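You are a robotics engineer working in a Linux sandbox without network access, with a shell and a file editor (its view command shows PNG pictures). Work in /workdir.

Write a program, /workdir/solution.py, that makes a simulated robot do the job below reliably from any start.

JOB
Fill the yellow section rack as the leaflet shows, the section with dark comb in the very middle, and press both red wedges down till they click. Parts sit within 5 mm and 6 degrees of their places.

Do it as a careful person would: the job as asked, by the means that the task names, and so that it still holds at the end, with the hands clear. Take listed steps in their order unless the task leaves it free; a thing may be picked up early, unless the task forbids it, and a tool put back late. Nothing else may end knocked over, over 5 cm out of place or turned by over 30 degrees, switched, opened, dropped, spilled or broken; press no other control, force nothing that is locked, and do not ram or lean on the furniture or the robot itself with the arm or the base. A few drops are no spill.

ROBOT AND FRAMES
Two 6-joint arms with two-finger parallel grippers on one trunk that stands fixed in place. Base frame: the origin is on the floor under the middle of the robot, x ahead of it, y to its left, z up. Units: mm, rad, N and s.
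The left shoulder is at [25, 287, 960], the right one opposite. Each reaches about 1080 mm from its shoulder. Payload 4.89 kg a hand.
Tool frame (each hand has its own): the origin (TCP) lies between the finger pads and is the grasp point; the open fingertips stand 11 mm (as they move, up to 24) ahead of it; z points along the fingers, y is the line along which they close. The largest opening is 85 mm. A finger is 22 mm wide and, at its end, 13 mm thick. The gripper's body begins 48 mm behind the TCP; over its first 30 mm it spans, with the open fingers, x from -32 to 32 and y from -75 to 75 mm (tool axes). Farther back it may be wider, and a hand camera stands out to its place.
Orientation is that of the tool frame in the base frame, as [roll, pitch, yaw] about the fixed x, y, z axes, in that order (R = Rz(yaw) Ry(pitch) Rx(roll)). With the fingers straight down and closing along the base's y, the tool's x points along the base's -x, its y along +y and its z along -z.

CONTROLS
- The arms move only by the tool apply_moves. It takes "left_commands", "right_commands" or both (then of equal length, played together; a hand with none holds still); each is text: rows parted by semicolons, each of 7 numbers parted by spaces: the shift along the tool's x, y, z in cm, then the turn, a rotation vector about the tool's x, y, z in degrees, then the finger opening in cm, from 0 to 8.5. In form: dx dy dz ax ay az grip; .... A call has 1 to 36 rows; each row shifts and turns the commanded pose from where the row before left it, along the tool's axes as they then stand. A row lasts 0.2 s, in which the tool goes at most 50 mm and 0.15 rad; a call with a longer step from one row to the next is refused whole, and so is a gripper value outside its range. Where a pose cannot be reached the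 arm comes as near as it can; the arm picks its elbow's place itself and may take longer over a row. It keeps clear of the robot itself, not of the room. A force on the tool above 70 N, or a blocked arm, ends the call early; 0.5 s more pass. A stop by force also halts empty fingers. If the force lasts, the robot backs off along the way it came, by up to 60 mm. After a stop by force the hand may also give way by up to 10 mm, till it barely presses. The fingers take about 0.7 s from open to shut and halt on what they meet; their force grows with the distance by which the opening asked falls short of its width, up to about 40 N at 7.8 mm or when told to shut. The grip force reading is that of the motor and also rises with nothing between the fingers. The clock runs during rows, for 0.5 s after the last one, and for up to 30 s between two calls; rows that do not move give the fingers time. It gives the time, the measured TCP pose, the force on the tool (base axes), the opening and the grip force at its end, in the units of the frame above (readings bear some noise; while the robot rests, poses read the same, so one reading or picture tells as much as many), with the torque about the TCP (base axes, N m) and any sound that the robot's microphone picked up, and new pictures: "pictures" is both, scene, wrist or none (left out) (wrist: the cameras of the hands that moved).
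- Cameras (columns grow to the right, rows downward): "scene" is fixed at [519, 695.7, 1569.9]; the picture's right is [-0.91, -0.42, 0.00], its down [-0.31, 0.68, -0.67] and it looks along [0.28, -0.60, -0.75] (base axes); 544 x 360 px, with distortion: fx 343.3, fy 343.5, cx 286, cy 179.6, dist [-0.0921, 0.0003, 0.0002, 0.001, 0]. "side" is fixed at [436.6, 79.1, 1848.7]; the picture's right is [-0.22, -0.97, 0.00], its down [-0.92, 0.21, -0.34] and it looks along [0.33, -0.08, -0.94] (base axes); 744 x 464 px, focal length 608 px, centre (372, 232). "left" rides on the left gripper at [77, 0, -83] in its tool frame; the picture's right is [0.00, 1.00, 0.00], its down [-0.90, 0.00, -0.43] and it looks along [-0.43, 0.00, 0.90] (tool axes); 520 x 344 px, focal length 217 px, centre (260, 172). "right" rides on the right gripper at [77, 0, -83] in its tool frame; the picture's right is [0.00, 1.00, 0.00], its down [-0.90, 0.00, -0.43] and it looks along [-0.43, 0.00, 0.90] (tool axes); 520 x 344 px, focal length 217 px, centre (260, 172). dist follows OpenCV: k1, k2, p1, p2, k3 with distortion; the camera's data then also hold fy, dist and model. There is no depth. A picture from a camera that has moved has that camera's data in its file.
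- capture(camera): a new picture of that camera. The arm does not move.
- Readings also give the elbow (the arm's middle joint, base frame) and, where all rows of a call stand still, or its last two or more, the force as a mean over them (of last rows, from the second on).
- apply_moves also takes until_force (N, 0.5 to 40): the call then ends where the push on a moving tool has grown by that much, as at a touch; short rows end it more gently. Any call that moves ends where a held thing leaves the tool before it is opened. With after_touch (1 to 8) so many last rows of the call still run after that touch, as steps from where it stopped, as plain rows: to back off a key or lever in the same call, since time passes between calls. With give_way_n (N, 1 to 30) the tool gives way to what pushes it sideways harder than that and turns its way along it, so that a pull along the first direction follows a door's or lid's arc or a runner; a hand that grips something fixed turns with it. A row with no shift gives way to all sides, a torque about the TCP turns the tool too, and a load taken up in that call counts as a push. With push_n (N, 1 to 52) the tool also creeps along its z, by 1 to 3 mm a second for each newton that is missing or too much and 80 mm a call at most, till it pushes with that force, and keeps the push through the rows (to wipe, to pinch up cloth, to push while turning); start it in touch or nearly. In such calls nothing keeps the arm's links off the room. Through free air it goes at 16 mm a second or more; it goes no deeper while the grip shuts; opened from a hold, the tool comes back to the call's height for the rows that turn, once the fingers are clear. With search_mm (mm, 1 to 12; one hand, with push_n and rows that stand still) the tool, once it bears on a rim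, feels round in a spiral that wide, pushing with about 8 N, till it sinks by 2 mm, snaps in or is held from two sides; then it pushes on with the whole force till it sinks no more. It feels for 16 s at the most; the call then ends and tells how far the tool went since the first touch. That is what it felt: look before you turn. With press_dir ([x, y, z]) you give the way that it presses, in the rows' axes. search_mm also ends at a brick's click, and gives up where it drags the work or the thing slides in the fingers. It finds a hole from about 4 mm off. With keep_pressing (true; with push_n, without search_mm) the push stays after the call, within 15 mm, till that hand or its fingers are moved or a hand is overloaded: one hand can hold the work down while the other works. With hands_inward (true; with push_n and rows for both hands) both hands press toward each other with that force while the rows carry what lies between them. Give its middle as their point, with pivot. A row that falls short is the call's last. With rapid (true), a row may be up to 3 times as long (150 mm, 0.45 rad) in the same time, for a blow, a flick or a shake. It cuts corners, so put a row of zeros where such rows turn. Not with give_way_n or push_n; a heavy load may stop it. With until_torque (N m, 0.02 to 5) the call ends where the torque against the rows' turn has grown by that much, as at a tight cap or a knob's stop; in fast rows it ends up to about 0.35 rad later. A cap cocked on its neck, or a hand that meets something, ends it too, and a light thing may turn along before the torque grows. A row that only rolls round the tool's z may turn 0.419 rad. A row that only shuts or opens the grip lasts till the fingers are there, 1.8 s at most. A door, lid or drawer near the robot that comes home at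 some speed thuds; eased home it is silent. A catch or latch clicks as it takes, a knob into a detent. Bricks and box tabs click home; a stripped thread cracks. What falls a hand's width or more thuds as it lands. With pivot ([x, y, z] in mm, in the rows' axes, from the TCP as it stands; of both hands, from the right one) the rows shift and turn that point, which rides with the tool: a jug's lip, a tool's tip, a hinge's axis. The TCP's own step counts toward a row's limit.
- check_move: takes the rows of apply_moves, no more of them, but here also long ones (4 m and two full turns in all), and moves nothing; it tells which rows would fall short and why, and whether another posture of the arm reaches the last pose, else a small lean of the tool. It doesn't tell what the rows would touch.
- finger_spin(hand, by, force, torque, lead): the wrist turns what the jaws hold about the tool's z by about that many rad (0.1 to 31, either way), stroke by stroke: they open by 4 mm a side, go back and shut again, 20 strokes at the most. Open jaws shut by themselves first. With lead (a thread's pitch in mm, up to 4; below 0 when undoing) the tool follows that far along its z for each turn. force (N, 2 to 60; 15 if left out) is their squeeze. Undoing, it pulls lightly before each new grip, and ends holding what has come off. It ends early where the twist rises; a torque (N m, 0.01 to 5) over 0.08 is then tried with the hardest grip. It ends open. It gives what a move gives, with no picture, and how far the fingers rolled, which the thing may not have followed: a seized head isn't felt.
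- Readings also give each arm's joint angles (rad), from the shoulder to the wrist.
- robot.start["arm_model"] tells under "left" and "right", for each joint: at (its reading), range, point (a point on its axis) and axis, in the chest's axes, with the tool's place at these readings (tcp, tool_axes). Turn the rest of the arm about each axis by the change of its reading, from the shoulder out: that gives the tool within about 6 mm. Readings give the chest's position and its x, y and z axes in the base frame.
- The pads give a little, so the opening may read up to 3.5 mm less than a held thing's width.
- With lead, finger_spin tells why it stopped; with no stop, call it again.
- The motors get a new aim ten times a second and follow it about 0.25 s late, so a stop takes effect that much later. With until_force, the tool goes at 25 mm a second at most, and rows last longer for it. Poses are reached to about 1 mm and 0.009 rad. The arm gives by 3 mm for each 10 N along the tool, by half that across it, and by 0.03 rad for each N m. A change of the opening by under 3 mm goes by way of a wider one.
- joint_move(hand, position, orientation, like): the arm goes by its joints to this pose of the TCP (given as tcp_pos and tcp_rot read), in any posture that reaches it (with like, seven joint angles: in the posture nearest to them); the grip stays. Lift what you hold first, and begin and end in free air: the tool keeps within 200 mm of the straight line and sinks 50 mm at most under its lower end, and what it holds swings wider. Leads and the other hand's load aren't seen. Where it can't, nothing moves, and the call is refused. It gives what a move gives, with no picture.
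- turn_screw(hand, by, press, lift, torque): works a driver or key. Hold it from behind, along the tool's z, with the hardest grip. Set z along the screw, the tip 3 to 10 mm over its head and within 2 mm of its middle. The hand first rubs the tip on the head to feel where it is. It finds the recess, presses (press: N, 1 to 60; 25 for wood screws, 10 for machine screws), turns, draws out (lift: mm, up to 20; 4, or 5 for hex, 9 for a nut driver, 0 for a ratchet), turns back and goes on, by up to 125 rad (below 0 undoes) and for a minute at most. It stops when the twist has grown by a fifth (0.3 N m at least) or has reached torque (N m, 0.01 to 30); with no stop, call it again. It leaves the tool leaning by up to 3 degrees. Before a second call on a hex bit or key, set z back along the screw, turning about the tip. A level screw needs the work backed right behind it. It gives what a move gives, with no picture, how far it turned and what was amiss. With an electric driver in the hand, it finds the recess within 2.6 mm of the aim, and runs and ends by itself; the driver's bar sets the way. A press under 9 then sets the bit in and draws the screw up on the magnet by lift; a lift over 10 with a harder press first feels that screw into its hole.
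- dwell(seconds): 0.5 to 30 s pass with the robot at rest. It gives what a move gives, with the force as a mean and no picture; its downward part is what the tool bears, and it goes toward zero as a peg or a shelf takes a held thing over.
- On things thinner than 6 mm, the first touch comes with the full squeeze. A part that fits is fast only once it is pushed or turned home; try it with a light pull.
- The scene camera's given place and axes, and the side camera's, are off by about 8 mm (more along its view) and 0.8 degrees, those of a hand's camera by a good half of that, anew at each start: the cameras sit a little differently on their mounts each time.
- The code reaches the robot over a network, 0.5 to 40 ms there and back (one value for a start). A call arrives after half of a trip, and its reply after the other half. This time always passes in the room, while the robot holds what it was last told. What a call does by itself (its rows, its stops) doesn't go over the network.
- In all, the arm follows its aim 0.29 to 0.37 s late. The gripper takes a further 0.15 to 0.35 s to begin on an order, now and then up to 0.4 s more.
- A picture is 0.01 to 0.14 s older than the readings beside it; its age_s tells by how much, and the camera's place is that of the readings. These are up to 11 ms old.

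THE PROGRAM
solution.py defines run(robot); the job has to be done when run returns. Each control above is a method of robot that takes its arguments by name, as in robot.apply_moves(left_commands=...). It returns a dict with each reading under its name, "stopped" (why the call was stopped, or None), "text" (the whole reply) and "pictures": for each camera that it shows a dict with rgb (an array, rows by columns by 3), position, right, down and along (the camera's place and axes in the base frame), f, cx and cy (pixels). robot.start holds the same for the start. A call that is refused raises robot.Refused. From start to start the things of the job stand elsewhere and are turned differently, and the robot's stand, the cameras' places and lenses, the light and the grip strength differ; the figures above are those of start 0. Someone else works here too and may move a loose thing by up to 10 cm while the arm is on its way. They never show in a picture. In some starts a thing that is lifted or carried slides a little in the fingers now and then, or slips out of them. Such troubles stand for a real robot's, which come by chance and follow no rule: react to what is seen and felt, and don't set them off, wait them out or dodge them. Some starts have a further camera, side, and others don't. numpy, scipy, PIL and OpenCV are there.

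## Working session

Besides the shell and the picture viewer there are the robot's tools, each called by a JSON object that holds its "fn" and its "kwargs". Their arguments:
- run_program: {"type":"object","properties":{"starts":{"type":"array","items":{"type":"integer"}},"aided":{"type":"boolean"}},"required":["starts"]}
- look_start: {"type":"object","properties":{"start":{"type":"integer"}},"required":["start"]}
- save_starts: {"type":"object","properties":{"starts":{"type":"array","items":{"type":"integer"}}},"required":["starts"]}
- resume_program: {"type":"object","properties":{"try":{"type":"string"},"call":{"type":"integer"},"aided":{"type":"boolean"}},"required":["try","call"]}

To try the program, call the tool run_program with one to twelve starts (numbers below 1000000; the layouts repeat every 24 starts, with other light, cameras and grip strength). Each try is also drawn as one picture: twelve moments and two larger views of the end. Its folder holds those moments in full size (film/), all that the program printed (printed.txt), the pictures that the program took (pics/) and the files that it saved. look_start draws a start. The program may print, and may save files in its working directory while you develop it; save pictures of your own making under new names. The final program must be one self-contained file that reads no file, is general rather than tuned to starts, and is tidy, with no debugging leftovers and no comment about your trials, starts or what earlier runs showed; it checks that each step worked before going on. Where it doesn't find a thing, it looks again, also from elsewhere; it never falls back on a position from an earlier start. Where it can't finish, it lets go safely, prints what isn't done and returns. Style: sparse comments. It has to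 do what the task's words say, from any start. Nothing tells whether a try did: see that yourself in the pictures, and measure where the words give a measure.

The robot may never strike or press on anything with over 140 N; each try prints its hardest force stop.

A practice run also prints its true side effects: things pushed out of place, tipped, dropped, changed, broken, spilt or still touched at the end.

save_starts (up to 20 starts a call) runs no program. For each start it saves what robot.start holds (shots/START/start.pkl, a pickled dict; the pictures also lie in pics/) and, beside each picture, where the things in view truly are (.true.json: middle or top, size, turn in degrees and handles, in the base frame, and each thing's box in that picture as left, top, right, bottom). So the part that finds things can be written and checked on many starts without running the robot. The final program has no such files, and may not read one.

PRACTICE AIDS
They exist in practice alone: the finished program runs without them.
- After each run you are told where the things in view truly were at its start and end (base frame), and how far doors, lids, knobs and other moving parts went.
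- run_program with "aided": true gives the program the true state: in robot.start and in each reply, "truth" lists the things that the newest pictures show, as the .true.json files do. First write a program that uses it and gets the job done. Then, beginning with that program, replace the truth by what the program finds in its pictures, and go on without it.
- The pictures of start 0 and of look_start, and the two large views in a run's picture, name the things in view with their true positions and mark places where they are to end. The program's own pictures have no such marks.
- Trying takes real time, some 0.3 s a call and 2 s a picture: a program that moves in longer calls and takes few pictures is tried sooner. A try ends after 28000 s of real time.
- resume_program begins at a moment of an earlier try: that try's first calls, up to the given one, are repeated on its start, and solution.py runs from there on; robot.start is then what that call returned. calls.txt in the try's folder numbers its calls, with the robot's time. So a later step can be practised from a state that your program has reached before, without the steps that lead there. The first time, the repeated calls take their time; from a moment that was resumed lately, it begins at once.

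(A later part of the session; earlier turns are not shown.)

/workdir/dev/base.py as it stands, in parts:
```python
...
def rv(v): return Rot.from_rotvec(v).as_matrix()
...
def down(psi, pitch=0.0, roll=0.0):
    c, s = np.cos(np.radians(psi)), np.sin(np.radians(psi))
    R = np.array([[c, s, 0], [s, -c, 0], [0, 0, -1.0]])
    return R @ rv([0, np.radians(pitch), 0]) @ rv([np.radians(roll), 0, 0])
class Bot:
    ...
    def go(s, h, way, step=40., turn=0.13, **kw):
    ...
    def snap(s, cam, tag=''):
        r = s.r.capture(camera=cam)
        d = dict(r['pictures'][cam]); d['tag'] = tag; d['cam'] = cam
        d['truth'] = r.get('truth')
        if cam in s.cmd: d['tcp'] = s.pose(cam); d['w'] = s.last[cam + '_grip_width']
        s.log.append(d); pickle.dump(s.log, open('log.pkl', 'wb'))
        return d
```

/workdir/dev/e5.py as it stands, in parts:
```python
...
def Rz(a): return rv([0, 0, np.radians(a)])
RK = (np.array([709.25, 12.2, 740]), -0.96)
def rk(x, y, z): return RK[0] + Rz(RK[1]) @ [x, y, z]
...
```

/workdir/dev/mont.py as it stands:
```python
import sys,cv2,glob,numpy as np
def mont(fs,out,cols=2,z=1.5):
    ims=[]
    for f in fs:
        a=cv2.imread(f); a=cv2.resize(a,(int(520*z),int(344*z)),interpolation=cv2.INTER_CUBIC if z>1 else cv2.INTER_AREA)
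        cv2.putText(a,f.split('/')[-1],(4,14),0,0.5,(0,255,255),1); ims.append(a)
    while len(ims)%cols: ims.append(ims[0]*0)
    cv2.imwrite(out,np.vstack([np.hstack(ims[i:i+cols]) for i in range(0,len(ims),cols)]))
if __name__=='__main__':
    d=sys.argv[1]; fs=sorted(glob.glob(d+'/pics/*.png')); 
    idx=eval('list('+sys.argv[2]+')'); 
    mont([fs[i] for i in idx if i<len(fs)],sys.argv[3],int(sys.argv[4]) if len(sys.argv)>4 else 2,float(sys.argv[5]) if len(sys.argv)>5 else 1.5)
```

{"fn": "run_program", "kwargs": {"starts": [0], "aided": true}}

```text
start 0: the program ran to its end; ended at 103 s after 66 calls; force stops 0; side effects: rack separator1 is still touched; picture: runs/008_start0/film.png
truly, at the start (base frame, mm): section rack middle [709.0, 12.0, 789.0], turned -91.0 degrees; new section middle [660.0, 281.0, 794.0], turned -77.0 degrees; new section middle [765.0, 263.0, 794.0], turned -89.0 degrees; new section middle [834.0, 327.0, 794.0], turned -88.0 degrees; new section middle [913.0, 256.0, 794.0], turned -105.0 degrees; bait section middle [678.0, -407.0, 794.0], turned -76.0 degrees; new section middle [671.0, -244.0, 794.0], turned -90.0 degrees; new section middle [747.0, -267.0, 794.0], turned -86.0 degrees; new section middle [843.0, -252.0, 794.0], turned -98.0 degrees; new section middle [959.0, -257.0, 794.0], turned -85.0 degrees; slotted separator middle [911.0, -11.0, 790.0], turned -87.0 degrees; slotted separator middle [946.0, -9.0, 790.0], turned -87.0 degrees; follower board middle [873.0, -13.0, 791.0], turned -87.0 degrees; wedge middle [673.0, 471.0, 794.0], turned -98.0 degrees; wedge middle [729.0, 463.0, 794.0], turned -98.0 degrees
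truly, at the end (base frame, mm): section rack middle [709.0, 12.0, 789.0], turned -91.0 degrees; new section middle [776.0, 121.0, 802.0], turned -91.0 degrees; new section middle [775.0, 13.0, 802.0], turned -91.0 degrees; new section middle [834.0, 327.0, 794.0], turned -88.0 degrees; new section middle [913.0, 256.0, 794.0], turned -105.0 degrees; bait section middle [678.0, -407.0, 794.0], turned -76.0 degrees; new section middle [772.0, -97.0, 802.0], turned -91.0 degrees; new section middle [747.0, -267.0, 794.0], turned -86.0 degrees; new section middle [843.0, -252.0, 794.0], turned -98.0 degrees; new section middle [959.0, -257.0, 794.0], turned -85.0 degrees; slotted separator middle [748.0, 10.0, 886.0], turned -91.0 degrees; slotted separator middle [945.0, -9.0, 790.0], turned -87.0 degrees; follower board middle [873.0, -13.0, 791.0], turned -87.0 degrees; wedge middle [673.0, 471.0, 794.0], turned -98.0 degrees; wedge middle [729.0, 463.0, 794.0], turned -98.0 degrees; board rest middle [909.0, -11.0, 753.0], turned -87.0 degrees
 42.7 39.5 t 79.2 stopped in row 7 (right hand): the force on the tool changed by as much as was asked; the commanded pose now lies on the row's line, as far along as the tool got
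right go [772.  -96.8 869.3] err [0. 0. 0.] [0. 0. 0.] F [-0.7, 0.7, 0.8] M [-0.04, 0.01, 0.01] w 52.5 0.0 t 80.5 
right go [773.4 -97.2 921.3] err [-0.43 -0.51 -0.8 ] [ 0.29  0.09 -0.03] F [-0.3, 0.3, -0.7] M [0.01, 0.0, -0.02] w 52.5 0.1 t 81.6 
right go [ 560. -380. 1050.] err [ 1.8 -1.7 -0.2] [ 0.21  0.17 -0.02] F [-0.7, 0.0, 0.4] M [-0.02, 0.01, 0.04] w 52.5 0.0 t 84.9 
left go [888.9  28.9 901. ] err [-1.71 -1.35 -0.3 ] [ 0.4   0.31 -0.11] F [0.6, -0.1, 0.1] M [0.01, 0.01, -0.01] w 19.5 0.1 t 90.0 
left go [908.9  28.9 871. ] err [-1.11 -0.95  0.5 ] [ 0.29  0.31 -0.22] F [0.2, -0.9, -0.6] M [-0.03, 0.03, -0.03] w 19.5 0.0 t 91.0 
left go [908.9  28.9 841. ] err [-0.11 -1.05  0.4 ] [ 0.29  0.31 -0.22] F [0.6, -1.2, 0.3] M [0.02, -0.01, 0.02] w 19.5 0.1 t 93.4 
left go [908.9  28.9 841. ] err [0.29 0.25 0.3 ] [ 0.29  0.31 -0.22] F [-0.3, 1.6, -0.3] M [-0.01, 0.01, -0.01] w 19.5 0.1 t 94.3 
left go [908.9  28.9 841. ] err [0.59 0.25 0.3 ] [ 0.3  0.2 -0. ] F [1.2, -0.2, 0.0] M [0.03, -0.03, 0.11] w 3.0 34.8 t 95.8 
left go [908.9  28.9 866. ] err [ 0.19 -0.45  0.  ] [ 0.4   0.31 -0.22] F [-1.3, 0.5, -0.3] M [0.05, -0.03, 0.0] w 3.0 35.0 t 98.0 
left go [893.9  28.9 961. ] err [ 0.29 -0.35  0.5 ] [ 0.3   0.1  -0.13] F [-0.3, -0.3, -0.5] M [0.02, -0.01, 0.02] w 3.0 35.2 t 99.3 
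left go [745.9  51.6 961. ] err [-1.72 -1.69 -0.7 ] [ 0.07 -0.08  0.01] F [-1.2, 1.0, 0.2] M [0.05, -0.03, 0.01] w 3.0 34.7 t 100.8 
left go [748.8  51.5 937. ] err [-0.41 -0.64  0.2 ] [ 0.08  0.02 -0.04] F [-0.3, -0.3, -1.1] M [0.05, 0.01, 0.02] w 3.0 35.0 t 103.0 
clock: 103.0
left_tcp_pos: [748.4, 50.9, 937.2]
left_tcp_rot: [-3.142, -0.435, -1.588]
left_ft_force: [-0.3, -0.3, -1.1]
left_moment: [0.05, 0.01, 0.02]
left_grip_width: 3.0
left_grasp_force: 35.0
left_joint angles: [0.188, 0.67, 0.0, 1.278, 2.026, 1.143, 1.758]
left_elbow: [318.4, 367.2, 1292.1]
right_tcp_pos: [561.8, -381.8, 1049.8]
right_tcp_rot: [3.136, -0.002, 3.14]
right_ft_force: [0.6, 0.8, 0.2]
right_moment: [0.01, -0.01, 0.01]
right_grip_width: 52.5
right_grasp_force: 0.0
right_joint angles: [-0.195, 0.01, 0.0, 1.799, 1.808, 1.566, -0.194]
right_elbow: [66.2, -414.8, 1385.5]
left joints allow a turn about the tool's z of: [4.712, -1.222]
chest position: [-0.1, 0.1, 959.9]
chest axes: [[1.0, 0.0, 0.0], [0.0, 1.0, 0.0], [0.0, 0.0, 1.0]]
```

```bash
cd /workdir; cut -c1-170 runs/008_start0/printed.txt | sed 's/stopped in row/STOP/' | head -70; python3 dev/mont.py runs/008_start0 "range(4,20)" v/a.png 3 1.05; ls runs/008_start0/pics | wc -l
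```

```text
right go [ 560. -380. 1050.] err [ 1.1 -3.4 -0.4] [ 0.21 -0.   -0.02] F [0.5, 0.4, -0.3] M [0.0, 0.01, 0.03] w 85.5 0.0 t 1.6 
left go [660.2 280.5 886.3] err [-0.8  0.8  0. ] [ 0.15 -0.12  0.02] F [-0.3, -0.2, -0.7] M [-0.01, 0.0, -0.01] w 52.4 0.1 t 4.9 
left go [660.2 280.5 861.3] err [ 0.7 -0.4 -0.7] [ 0.15 -0.12  0.08] F [0.9, 0.3, -0.2] M [0.01, -0.01, 0.01] w 52.4 0.0 t 7.0 
left go [660.2 280.5 861.3] err [ 0.7 -0.4 -0.7] [ 0.16 -0.17  0.08] F [-0.8, -0.1, -0.1] M [0.01, 0.03, -0.02] w 42.8 40.1 t 9.1 
left go [660.2 280.5 871.3] err [ 0.5 -0.4 -0.3] [ 0.15 -0.12  0.08] F [0.0, 0.2, -0.3] M [-0.01, -0.02, 0.01] w 42.8 40.0 t 10.2 
left go [660.2 280.5 991.3] err [ 0.2 -2.1 -0.9] [ 0.15 -0.12  0.08] F [0.2, 0.3, 0.1] M [0.01, 0.0, -0.01] w 42.8 40.0 t 11.5 
left go [771.  115.7 991.3] err [-0.29  0.42  0.8 ] [0.12 0.09 0.17] F [-0.2, -1.2, 0.3] M [0.04, 0.0, 0.0] w 42.8 39.7 t 13.3 
left go [771.  115.7 873.3] err [ 0.21 -0.28  1.  ] [0.   0.09 0.05] F [-0.1, 0.3, -0.4] M [-0.02, 0.0, 0.01] w 42.8 39.2 t 20.0 
left go [777.1 120.6 873.3] err [ 0.02 -0.58  0.8 ] [-0.11  0.09  0.05] F [-1.4, -0.8, -0.1] M [-0.02, -0.01, -0.04] w 42.8 39.3 t 21.5 
left go [777.1 120.6 866.3] err [-0.08 -0.88  2.5 ] [0.   0.09 0.05] F [-0.3, -0.8, 0.5] M [0.06, 0.03, 0.02] w 42.8 39.9 t 23.6 STOP 7 (left hand): the force o
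left go [777.  119.7 868.8] err [0. 0. 0.] [0. 0. 0.] F [0.8, 0.3, -0.5] M [-0.01, 0.05, -0.01] w 52.2 0.1 t 24.9 
left go [777.1 120.6 921.3] err [ 0.62  0.32 -1.6 ] [-0.   -0.02  0.05] F [0.2, 0.6, -1.0] M [0.0, 0.02, -0.02] w 52.2 0.0 t 26.1 
left go [765.  263.  886.3] err [ 0.   1.5 -0.9] [-0.11 -0.15  0.1 ] F [-0.1, -0.5, 0.3] M [0.01, 0.04, -0.02] w 52.2 0.2 t 28.3 
left go [765.  263.  861.3] err [ 0.3  0.5 -0.6] [-0.06 -0.09  0.21] F [0.5, 0.5, -0.1] M [-0.03, 0.0, 0.01] w 52.2 0.1 t 30.4 
left go [765.  263.  861.3] err [ 0.2  0.5 -0.5] [-0.06 -0.09  0.21] F [-0.8, -0.5, -0.2] M [0.0, 0.02, -0.01] w 42.7 39.6 t 32.6 
left go [765.  263.  871.3] err [ 0.4  0.6 -1. ] [-0.06  0.02  0.21] F [-0.1, 0.7, 0.6] M [0.01, -0.01, 0.01] w 42.7 39.7 t 33.7 
left go [765.  263.  991.3] err [ 0.9  0.4 -2. ] [-0.06  0.02  0.21] F [-0.5, -0.2, -0.7] M [0.01, -0.01, 0.04] w 42.7 39.2 t 35.0 
left go [769.2   7.2 991.3] err [-0.57 -0.9  -1.5 ] [-0.23 -0.2  -0.06] F [0.5, -0.5, 0.5] M [0.04, -0.01, -0.02] w 42.7 39.4 t 37.1 
left go [769.2   7.2 873.3] err [0.13 0.4  1.7 ] [-0.23 -0.32 -0.06] F [0.4, 0.5, 0.3] M [-0.04, 0.01, 0.0] w 42.7 39.8 t 43.9 
left go [775.3  12.1 873.3] err [0.04 0.41 0.9 ] [-0.23 -0.09  0.06] F [-2.8, -0.9, -0.2] M [-0.03, 0.08, 0.13] w 42.7 39.8 t 45.4 
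left go [775.3  12.1 866.3] err [-0.26  0.91  2.4 ] [-0.12 -0.32 -0.06] F [-1.1, -0.6, 0.5] M [-0.01, -0.01, -0.01] w 42.7 39.8 t 47.7 STOP 7 (left hand): the f
left go [775.   13.  868.7] err [0. 0. 0.] [0. 0. 0.] F [0.3, -0.1, 0.0] M [0.05, 0.01, -0.01] w 52.7 0.0 t 49.0 
left go [775.3  12.1 921.3] err [-0.76 -0.49 -0.2 ] [ 0.06  0.32 -0.06] F [0.1, 0.7, -0.1] M [-0.01, -0.01, -0.01] w 52.7 0.1 t 50.2 
left go [ 620.  400. 1000.] err [-0.3 -1.4  2.7] [0.11 0.04 0.09] F [-0.3, 0.9, 0.2] M [0.0, -0.01, -0.01] w 52.7 0.0 t 53.1 
right go [ 671.  -244.   886.3] err [ 2.2 -2.5  1.5] [-0.11  0.09 -0.01] F [0.0, -0.7, -0.4] M [0.02, 0.01, -0.03] w 52.2 0.0 t 56.8 
right go [ 671.  -244.   861.3] err [ 0.7 -3.1  0.8] [-0.11 -0.03 -0.01] F [0.0, -0.1, -0.5] M [0.0, 0.0, 0.02] w 52.2 0.1 t 58.9 
right go [ 671.  -244.   861.3] err [ 0.5  0.2 -0.1] [-0.11 -0.03 -0.01] F [-0.5, -0.2, 0.6] M [-0.02, 0.01, 0.0] w 52.2 0.0 t 60.0 
right go [ 671.  -244.   861.3] err [0.4 0.3 0. ] [-0.11 -0.03 -0.01] F [0.0, 0.2, -0.7] M [-0.03, 0.0, 0.02] w 42.7 39.2 t 62.0 
right go [ 671.  -244.   871.3] err [ 0.4  0.2 -0.7] [-0.11 -0.03 -0.01] F [-0.1, -0.4, -0.4] M [0.03, 0.01, 0.0] w 42.7 39.7 t 63.2 
right go [ 671.  -244.   991.3] err [-0.3  0.8  0.3] [-0.11 -0.03 -0.01] F [0.0, 0.8, -0.3] M [0.02, -0.02, 0.01] w 42.7 40.0 t 64.5 
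right go [ 767.4 -101.1  991.3] err [ 0.34 -0.61 -0.2 ] [-0.12 -0.26 -0.03] F [-0.5, 0.4, -0.4] M [-0.03, 0.01, 0.01] w 42.7 39.6 t 66.2 
right go [ 767.4 -101.1  967.3] err [ 1.84 -0.31 -1.1 ] [-0.12 -0.2  -0.03] F [1.0, -0.3, 0.6] M [0.01, 0.02, -0.01] w 42.7 39.5 t 68.1 
right go [767.4 -97.1 967.3] err [ 1.67 -0.41 -1.2 ] [-0.12 -0.2  -0.03] F [0.0, 0.5, -0.5] M [0.02, -0.01, -0.01] w 42.7 39.8 t 69.0 
right go [767.4 -97.1 967.3] err [-0.33  0.09  0.3 ] [-0.12 -0.26 -0.03] F [-0.1, -0.3, -0.3] M [0.01, 0.03, 0.01] w 42.7 39.6 t 70.2 
right go [767.4 -97.1 873.3] err [-0.83  0.09  1.7 ] [-0.12 -0.26 -0.03] F [-1.2, 0.1, -0.2] M [0.02, -0.02, -0.01] w 42.7 39.9 t 75.7 
right go [773.4 -97.2 873.3] err [-0.53 -0.31  1.8 ] [-0.12 -0.26 -0.03] F [0.0, 0.1, -0.2] M [0.02, 0.01, 0.02] w 42.7 40.0 t 77.0 
right go [773.4 -97.2 866.3] err [-1.43  0.39  3.  ] [-0.12 -0.2  -0.03] F [0.3, -0.7, -0.2] M [0.0, 0.02, -0.01] w 42.7 39.5 t 79.2 STOP 7 (right hand): the fo
right go [772.  -96.8 869.3] err [0. 0. 0.] [0. 0. 0.] F [-0.7, 0.7, 0.8] M [-0.04, 0.01, 0.01] w 52.5 0.0 t 80.5 
right go [773.4 -97.2 921.3] err [-0.43 -0.51 -0.8 ] [ 0.29  0.09 -0.03] F [-0.3, 0.3, -0.7] M [0.01, 0.0, -0.02] w 52.5 0.1 t 81.6 
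right go [ 560. -380. 1050.] err [ 1.8 -1.7 -0.2] [ 0.21  0.17 -0.02] F [-0.7, 0.0, 0.4] M [-0.02, 0.01, 0.04] w 52.5 0.0 t 84.9 
left go [888.9  28.9 901. ] err [-1.71 -1.35 -0.3 ] [ 0.4   0.31 -0.11] F [0.6, -0.1, 0.1] M [0.01, 0.01, -0.01] w 19.5 0.1 t 90.0 
left go [908.9  28.9 871. ] err [-1.11 -0.95  0.5 ] [ 0.29  0.31 -0.22] F [0.2, -0.9, -0.6] M [-0.03, 0.03, -0.03] w 19.5 0.0 t 91.0 
left go [908.9  28.9 841. ] err [-0.11 -1.05  0.4 ] [ 0.29  0.31 -0.22] F [0.6, -1.2, 0.3] M [0.02, -0.01, 0.02] w 19.5 0.1 t 93.4 
left go [908.9  28.9 841. ] err [0.29 0.25 0.3 ] [ 0.29  0.31 -0.22] F [-0.3, 1.6, -0.3] M [-0.01, 0.01, -0.01] w 19.5 0.1 t 94.3 
left go [908.9  28.9 841. ] err [0.59 0.25 0.3 ] [ 0.3  0.2 -0. ] F [1.2, -0.2, 0.0] M [0.03, -0.03, 0.11] w 3.0 34.8 t 95.8 
left go [908.9  28.9 866. ] err [ 0.19 -0.45  0.  ] [ 0.4   0.31 -0.22] F [-1.3, 0.5, -0.3] M [0.05, -0.03, 0.0] w 3.0 35.0 t 98.0 
left go [893.9  28.9 961. ] err [ 0.29 -0.35  0.5 ] [ 0.3   0.1  -0.13] F [-0.3, -0.3, -0.5] M [0.02, -0.01, 0.02] w 3.0 35.2 t 99.3 
left go [745.9  51.6 961. ] err [-1.72 -1.69 -0.7 ] [ 0.07 -0.08  0.01] F [-1.2, 1.0, 0.2] M [0.05, -0.03, 0.01] w 3.0 34.7 t 100.8 
left go [748.8  51.5 937. ] err [-0.41 -0.64  0.2 ] [ 0.08  0.02 -0.04] F [-0.3, -0.3, -1.1] M [0.05, 0.01, 0.02] w 3.0 35.0 t 103.0 
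clock: 103.0
left_tcp_pos: [748.4, 50.9, 937.2]
left_tcp_rot: [-3.142, -0.435, -1.588]
left_ft_force: [-0.3, -0.3, -1.1]
left_moment: [0.05, 0.01, 0.02]
left_grip_width: 3.0
left_grasp_force: 35.0
left_joint angles: [0.188, 0.67, 0.0, 1.278, 2.026, 1.143, 1.758]
left_elbow: [318.4, 367.2, 1292.1]
right_tcp_pos: [561.8, -381.8, 1049.8]
right_tcp_rot: [3.136, -0.002, 3.14]
right_ft_force: [0.6, 0.8, 0.2]
right_moment: [0.01, -0.01, 0.01]
right_grip_width: 52.5
right_grasp_force: 0.0
right_joint angles: [-0.195, 0.01, 0.0, 1.799, 1.808, 1.566, -0.194]
right_elbow: [66.2, -414.8, 1385.5]
left joints allow a turn about the tool's z of: [4.712, -1.222]
chest position: [-0.1, 0.1, 959.9]
chest axes: [[1.0, 0.0, 0.0], [0.0, 1.0, 0.0], [0.0, 0.0, 1.0]]
42
```

View /workdir/v/a.png

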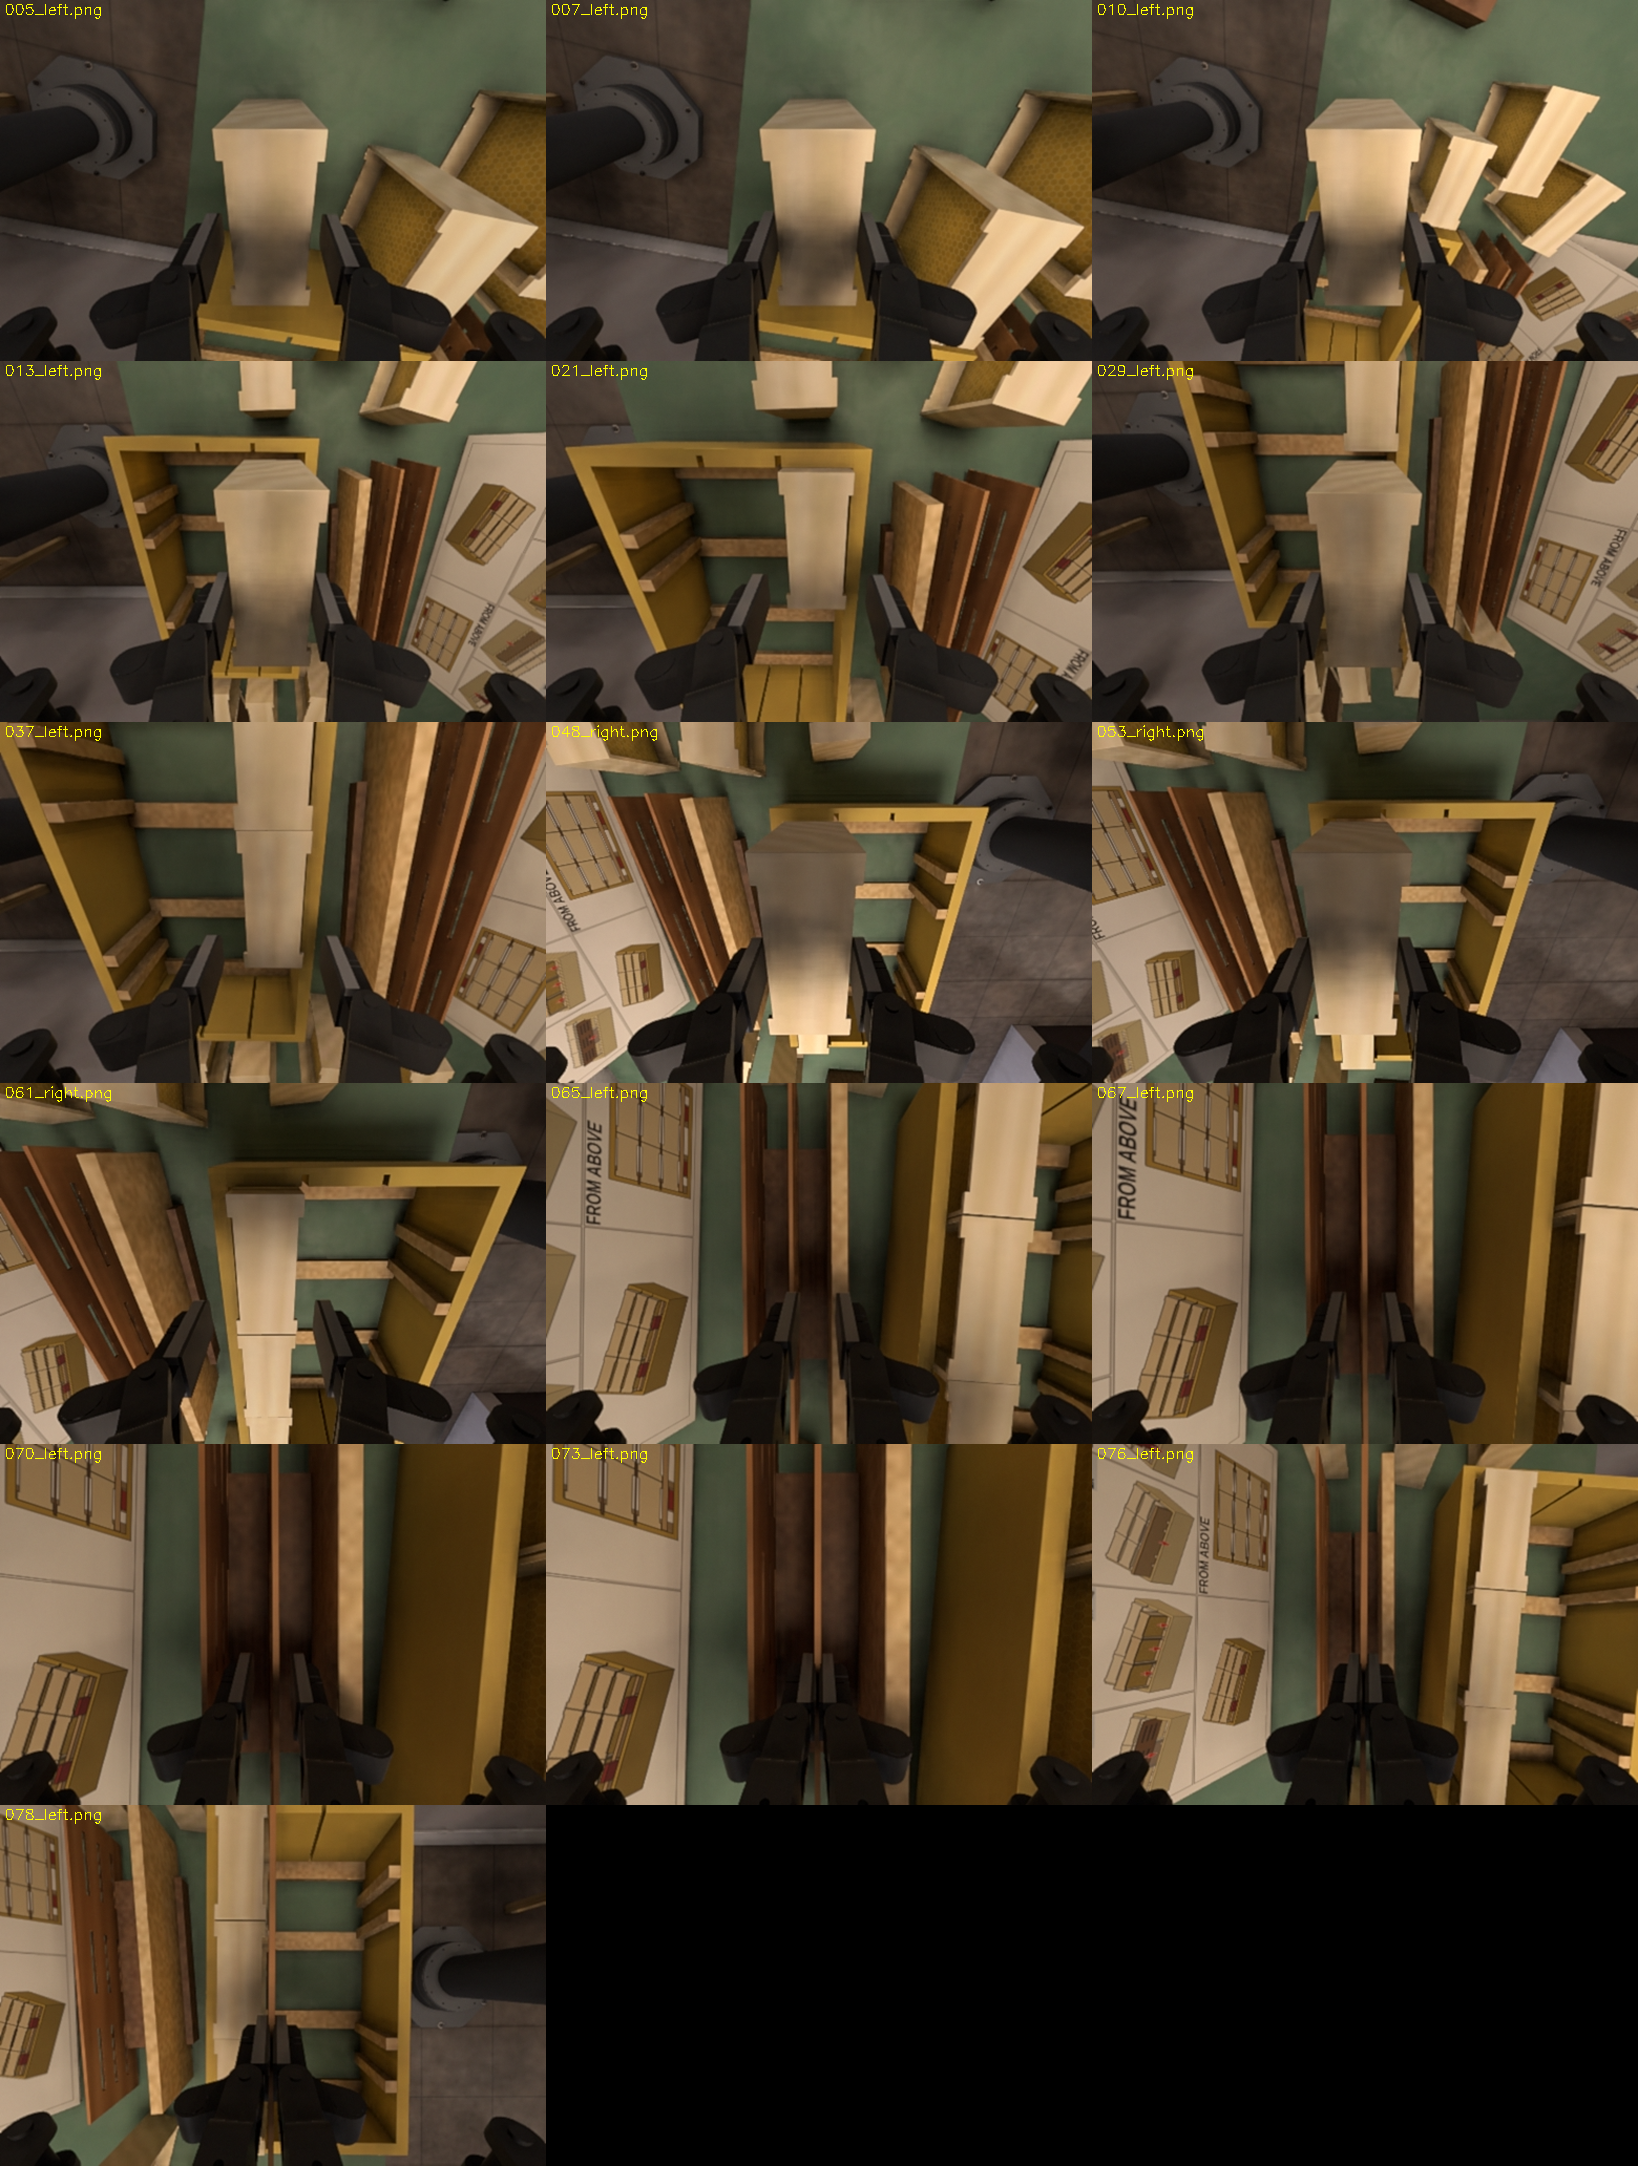

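```bash
cd /workdir; sed -n '1,/^def section/p' dev/e5.py | head -n -1 > dev/eh.py; cat > dev/e6.py <<'E'
def run(robot):
    b = Bot(robot); h = 'left'; th = 25
    b.g[h] = 0
    b.go('right', [([600, -140, 1000], down(200, -45), 85)]); b.snap('right')
    def pose(x, zA, tilt, yaw):
        Rw = Rz(yaw) @ rv([np.radians(tilt), 0, 0])
        A = np.array([0, -168.5, 0]); g = np.array([0, 40, 95.])
        return rk(*(np.array([x, -168.5, 98 + zA]) + Rw @ (g - A))), Rz(RK[1]) @ Rw @ down(270, th)
    b.go(h, [pose(36, 4, 1.5, .5)], step=2); b.go(h, [(None, None)])
    for z in (2, 0, -1, -2, -3): b.go(h, [pose(36, z, 1.5, .5)], step=1)
    b.snap('right')
    print('sweep A')
    for x in np.arange(37, 42.1, 1): b.go(h, [pose(x, -3, 1.5, .5)], step=.5)
    b.go(h, [pose(39, -3, 1.5, .5)], step=.5)
    b.snap('right')
    print('lower B')
    for z in (-6, -8, -9, -10, -11, -12): b.go(h, [pose(39, z, 1.5, .5)], step=1)
    print('sweep B')
    for x in (40, 41, 42, 43, 41, 39): b.go(h, [pose(x, -12, 1.5, .5)], step=.5)
    b.snap('right')
    b.go(h, [pose(39, -15, 0, 0)], step=2, until_force=4)
    b.go(h, [pose(39, -48, 0, 0)], step=4, until_force=4)
    b.snap('right'); b.snap('left')
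    b.go(h, [(None, None, 12)])
    print(b.last['text'][:300])
    b.snap('right')
    b.go(h, [pose(39, 40, 0, 0)])
E
cat dev/base.py dev/eh.py dev/e6.py > solution.py
```

```text
(no output)
```

{"fn": "resume_program", "kwargs": {"try": "runs/008_start0", "call": 66, "aided": true}}

```text
start 0: the program ran to its end; ended at 142 s after 38 calls; force stops 0; side effects: none; picture: runs/009_start0/film.png
truly, at the start (base frame, mm): section rack middle [709.0, 12.0, 789.0], turned -91.0 degrees; new section middle [660.0, 281.0, 794.0], turned -77.0 degrees; new section middle [765.0, 263.0, 794.0], turned -89.0 degrees; new section middle [834.0, 327.0, 794.0], turned -88.0 degrees; new section middle [913.0, 256.0, 794.0], turned -105.0 degrees; bait section middle [678.0, -407.0, 794.0], turned -76.0 degrees; new section middle [671.0, -244.0, 794.0], turned -90.0 degrees; new section middle [747.0, -267.0, 794.0], turned -86.0 degrees; new section middle [843.0, -252.0, 794.0], turned -98.0 degrees; new section middle [959.0, -257.0, 794.0], turned -85.0 degrees; slotted separator middle [911.0, -11.0, 790.0], turned -87.0 degrees; slotted separator middle [946.0, -9.0, 790.0], turned -87.0 degrees; follower board middle [873.0, -13.0, 791.0], turned -87.0 degrees; wedge middle [673.0, 471.0, 794.0], turned -98.0 degrees; wedge middle [729.0, 463.0, 794.0], turned -98.0 degrees
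truly, at the end (base frame, mm): section rack middle [709.0, 12.0, 789.0], turned -91.0 degrees; new section middle [775.0, 121.0, 802.0], turned -91.0 degrees; new section middle [775.0, 12.0, 802.0], turned -91.0 degrees; new section middle [834.0, 327.0, 794.0], turned -88.0 degrees; new section middle [913.0, 256.0, 794.0], turned -105.0 degrees; bait section middle [678.0, -407.0, 794.0], turned -76.0 degrees; new section middle [773.0, -96.0, 802.0], turned -91.0 degrees; new section middle [747.0, -267.0, 794.0], turned -86.0 degrees; new section middle [843.0, -252.0, 794.0], turned -98.0 degrees; new section middle [959.0, -257.0, 794.0], turned -85.0 degrees; slotted separator middle [748.0, 13.0, 793.0], turned -91.0 degrees; slotted separator middle [944.0, -9.0, 790.0], turned -87.0 degrees; follower board middle [872.0, -13.0, 791.0], turned -87.0 degrees; wedge middle [673.0, 471.0, 794.0], turned -98.0 degrees; wedge middle [729.0, 463.0, 794.0], turned -98.0 degrees; board rest middle [908.0, -11.0, 753.0], turned -87.0 degrees
.3  0.03 0.15] F [0.0, 0.3, -1.2] M [0.02, 0.03, 0.03] w 2.9 34.6 t 121.2 
lower B
left go [747.1  49.  932.4] err [-0.37  0.29  1.17] [0.3  0.03 0.15] F [-0.4, 0.3, -0.8] M [0.01, -0.02, 0.01] w 2.9 34.6 t 122.5 
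left go [747.1  49.  930.4] err [-0.47  0.39  0.97] [0.3  0.03 0.15] F [-1.5, -0.6, -0.7] M [0.01, 0.02, 0.02] w 2.9 34.5 t 123.6 
left go [747.1  49.  929.4] err [-0.37  0.39  0.87] [0.3  0.03 0.15] F [0.4, -0.5, -0.2] M [0.03, 0.02, -0.01] w 2.9 34.7 t 124.5 
left go [747.1  49.  928.4] err [-0.77  0.29  0.97] [0.41 0.03 0.15] F [0.2, -0.1, -0.3] M [0.08, 0.02, 0.01] w 2.9 34.4 t 125.4 
left go [747.1  49.  927.4] err [-0.87  0.39  2.17] [ 0.29 -0.19  0.24] F [-0.9, 0.5, 1.6] M [0.19, 0.04, 0.01] w 2.9 34.5 t 126.3 
left go [747.1  49.  926.4] err [-0.97  0.19  2.57] [ 0.41 -0.3   0.17] F [-0.9, -1.5, 2.1] M [0.32, 0.01, 0.01] w 2.9 35.0 t 127.2 
sweep B
left go [748.1  49.  926.4] err [-0.87 -0.09  2.27] [0.47 0.03 0.26] F [-0.5, 0.2, 2.7] M [0.33, 0.13, 0.0] w 2.9 34.7 t 128.4 
left go [749.1  49.  926.4] err [-1.47  0.13  2.17] [0.41 0.02 0.15] F [-1.9, -1.3, 2.8] M [0.3, 0.16, 0.01] w 3.2 34.8 t 129.7 
left go [750.1  49.  926.4] err [-0.77  0.14  2.27] [0.41 0.08 0.01] F [-2.2, 0.6, 3.0] M [0.3, 0.23, -0.07] w 3.2 34.9 t 130.8 
left go [751.1  48.9 926.4] err [-0.37 -0.14  0.37] [-0.11  0.08 -0.1 ] F [-2.2, -0.2, -1.8] M [0.01, 0.19, -0.14] w 3.2 34.8 t 131.9 
left go [749.1  49.  926.4] err [-0.07 -0.07  0.97] [ 0.01 -0.19  0.01] F [-0.5, 0.4, -0.1] M [0.0, 0.04, -0.11] w 3.1 34.7 t 133.4 
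left go [747.1  49.  926.4] err [-0.27  0.89  1.07] [ 0.12 -0.3   0.06] F [1.4, -0.1, -1.1] M [-0.06, -0.22, -0.16] w 3.2 34.8 t 135.1 
left go [748.9  51.5 918. ] err [-0.11  0.26  1.4 ] [ 0.19 -0.02  0.39] F [-1.7, 0.4, -0.6] M [0.02, 0.08, -0.06] w 2.8 34.8 t 136.8 
left go [748.9  51.5 885. ] err [-0.21  1.66  0.8 ] [ 0.19 -0.19  0.4 ] F [0.1, 0.1, -0.2] M [0.0, 0.0, -0.05] w 2.8 35.1 t 139.4 
left go [748.9  51.5 885. ] err [-0.21  1.66  0.9 ] [ 0.19 -0.19  0.35] F [0.5, -0.2, 0.2] M [-0.01, 0.01, -0.02] w 11.9 0.2 t 140.9 
clock: 140.9
left_tcp_pos: [748.7, 53.2, 885.9]
left_tcp_rot: [-3.138, -0.433, -1.583]
left_ft_force: [0.5, -0.2, 0.2]
left_mean force: [-0.03, -0.11, -0.22]
left_moment: [-0.01, 0.01, -0.02]
left_grip_width: 11.9
left_grasp_force: 0.2
left_joint angles: [0.185, 0.717, 0.0, 1.339, 2.14, 1.145, 1.763
left go [748.9  51.5 973. ] err [0.19 3.56 1.  ] [ 0.19 -0.19  0.46] F [0.1, -0.7, -0.6] M [0.01, -0.04, 0.01] w 11.9 0.0 t 142.2
```

```bash
cd /workdir; d=$(ls -d runs/* | tail -1); echo $d; cut -c1-150 $d/printed.txt | sed 's/stopped in row/STOP/' | head -20; n=$(ls $d/pics/*.png | wc -l); python3 dev/mont.py $d "range($n-7,$n)" v/a.png 3 1.05
```

```text
runs/009_start0
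right go [ 600. -140. 1000.] err [ 0.8  2.5 -3. ] [-0.35 -0.04 -0.43] F [-0.2, 0.8, 0.4] M [-0.03, -0.01, -0.01] w 85.1 0.0 t 104.8 
left go [744.1  49.1 942.4] err [0.62 0.84 0.17] [-0.11 -0.29  0.18] F [-0.3, 0.6, -0.1] M [0.03, 0.03, -0.02] w 3.0 34.8 t 106.3 
left go [744.1  49.1 942.4] err [0.72 0.94 0.07] [-0.11 -0.29  0.18] F [-0.2, 0.0, -0.2] M [0.03, 0.02, 0.01] w 3.0 34.7 t 107.2 
left go [744.1  49.1 940.4] err [0.72 0.84 0.87] [-0.11 -0.29  0.18] F [0.2, 0.3, -0.5] M [0.01, 0.02, -0.01] w 3.0 34.4 t 108.3 
left go [744.1  49.1 938.4] err [ 0.22 -0.36  0.97] [-0.11 -0.29  0.18] F [0.7, -0.2, -0.4] M [0.01, 0.04, 0.04] w 3.0 34.7 t 109.4 
left go [744.1  49.1 937.4] err [ 0.32 -0.46  0.47] [-0.11 -0.29  0.18] F [-0.1, -0.2, -0.7] M [0.01, -0.01, -0.03] w 3.0 35.0 t 110.3 
left go [744.1  49.1 936.4] err [0.12 0.24 1.57] [-0.11 -0.29  0.18] F [0.0, 0.7, -0.5] M [0.03, 0.0, -0.02] w 3.0 34.6 t 111.2 
left go [744.1  49.1 935.4] err [-0.08  0.04  1.27] [-0.22 -0.29  0.18] F [0.5, -0.4, -0.2] M [-0.02, 0.02, -0.04] w 3.0 34.6 t 112.2 
sweep A
left go [745.1  49.  935.4] err [-0.18  0.46  1.37] [-0.11 -0.03  0.18] F [-0.7, -0.3, 1.6] M [-0.19, 0.05, -0.01] w 3.0 34.7 t 113.3 
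left go [746.1  49.  935.4] err [-0.07  0.68  1.57] [-0.11  0.03  0.03] F [0.9, -0.5, -0.1] M [-0.17, 0.0, -0.01] w 3.0 34.6 t 114.4 
left go [747.1  49.  935.4] err [-0.17  1.89  0.07] [ 0.18 -0.02  0.17] F [0.3, 0.7, -0.6] M [0.0, 0.0, 0.01] w 3.0 34.9 t 115.7 
left go [748.1  49.  935.4] err [-0.97  0.31  1.17] [0.3  0.03 0.15] F [-0.3, -0.6, 0.0] M [0.04, 0.04, -0.03] w 3.0 34.0 t 116.8 
left go [749.1  49.  935.4] err [-0.27  0.93  1.17] [0.18 0.08 0.01] F [-0.5, 1.0, 0.0] M [-0.01, 0.07, -0.11] w 3.0 34.3 t 118.1 
left go [750.1  49.  935.4] err [-0.17  0.34  0.97] [ 0.18  0.08 -0.05] F [-1.2, -0.1, -0.5] M [-0.04, 0.06, -0.18] w 3.2 34.7 t 119.2 
left go [747.1  49.  935.4] err [-0.47  0.39  0.27] [0.3  0.03 0.15] F [0.0, 0.3, -1.2] M [0.02, 0.03, 0.03] w 2.9 34.6 t 121.2 
lower B
left go [747.1  49.  932.4] err [-0.37  0.29  1.17] [0.3  0.03 0.15] F [-0.4, 0.3, -0.8] M [0.01, -0.02, 0.01] w 2.9 34.6 t 122.5 
left go [747.1  49.  930.4] err [-0.47  0.39  0.97] [0.3  0.03 0.15] F [-1.5, -0.6, -0.7] M [0.01, 0.02, 0.02] w 2.9 34.5 t 123.6 
left go [747.1  49.  929.4] err [-0.37  0.39  0.87] [0.3  0.03 0.15] F [0.4, -0.5, -0.2] M [0.03, 0.02, -0.01] w 2.9 34.7 t 124.5 
```

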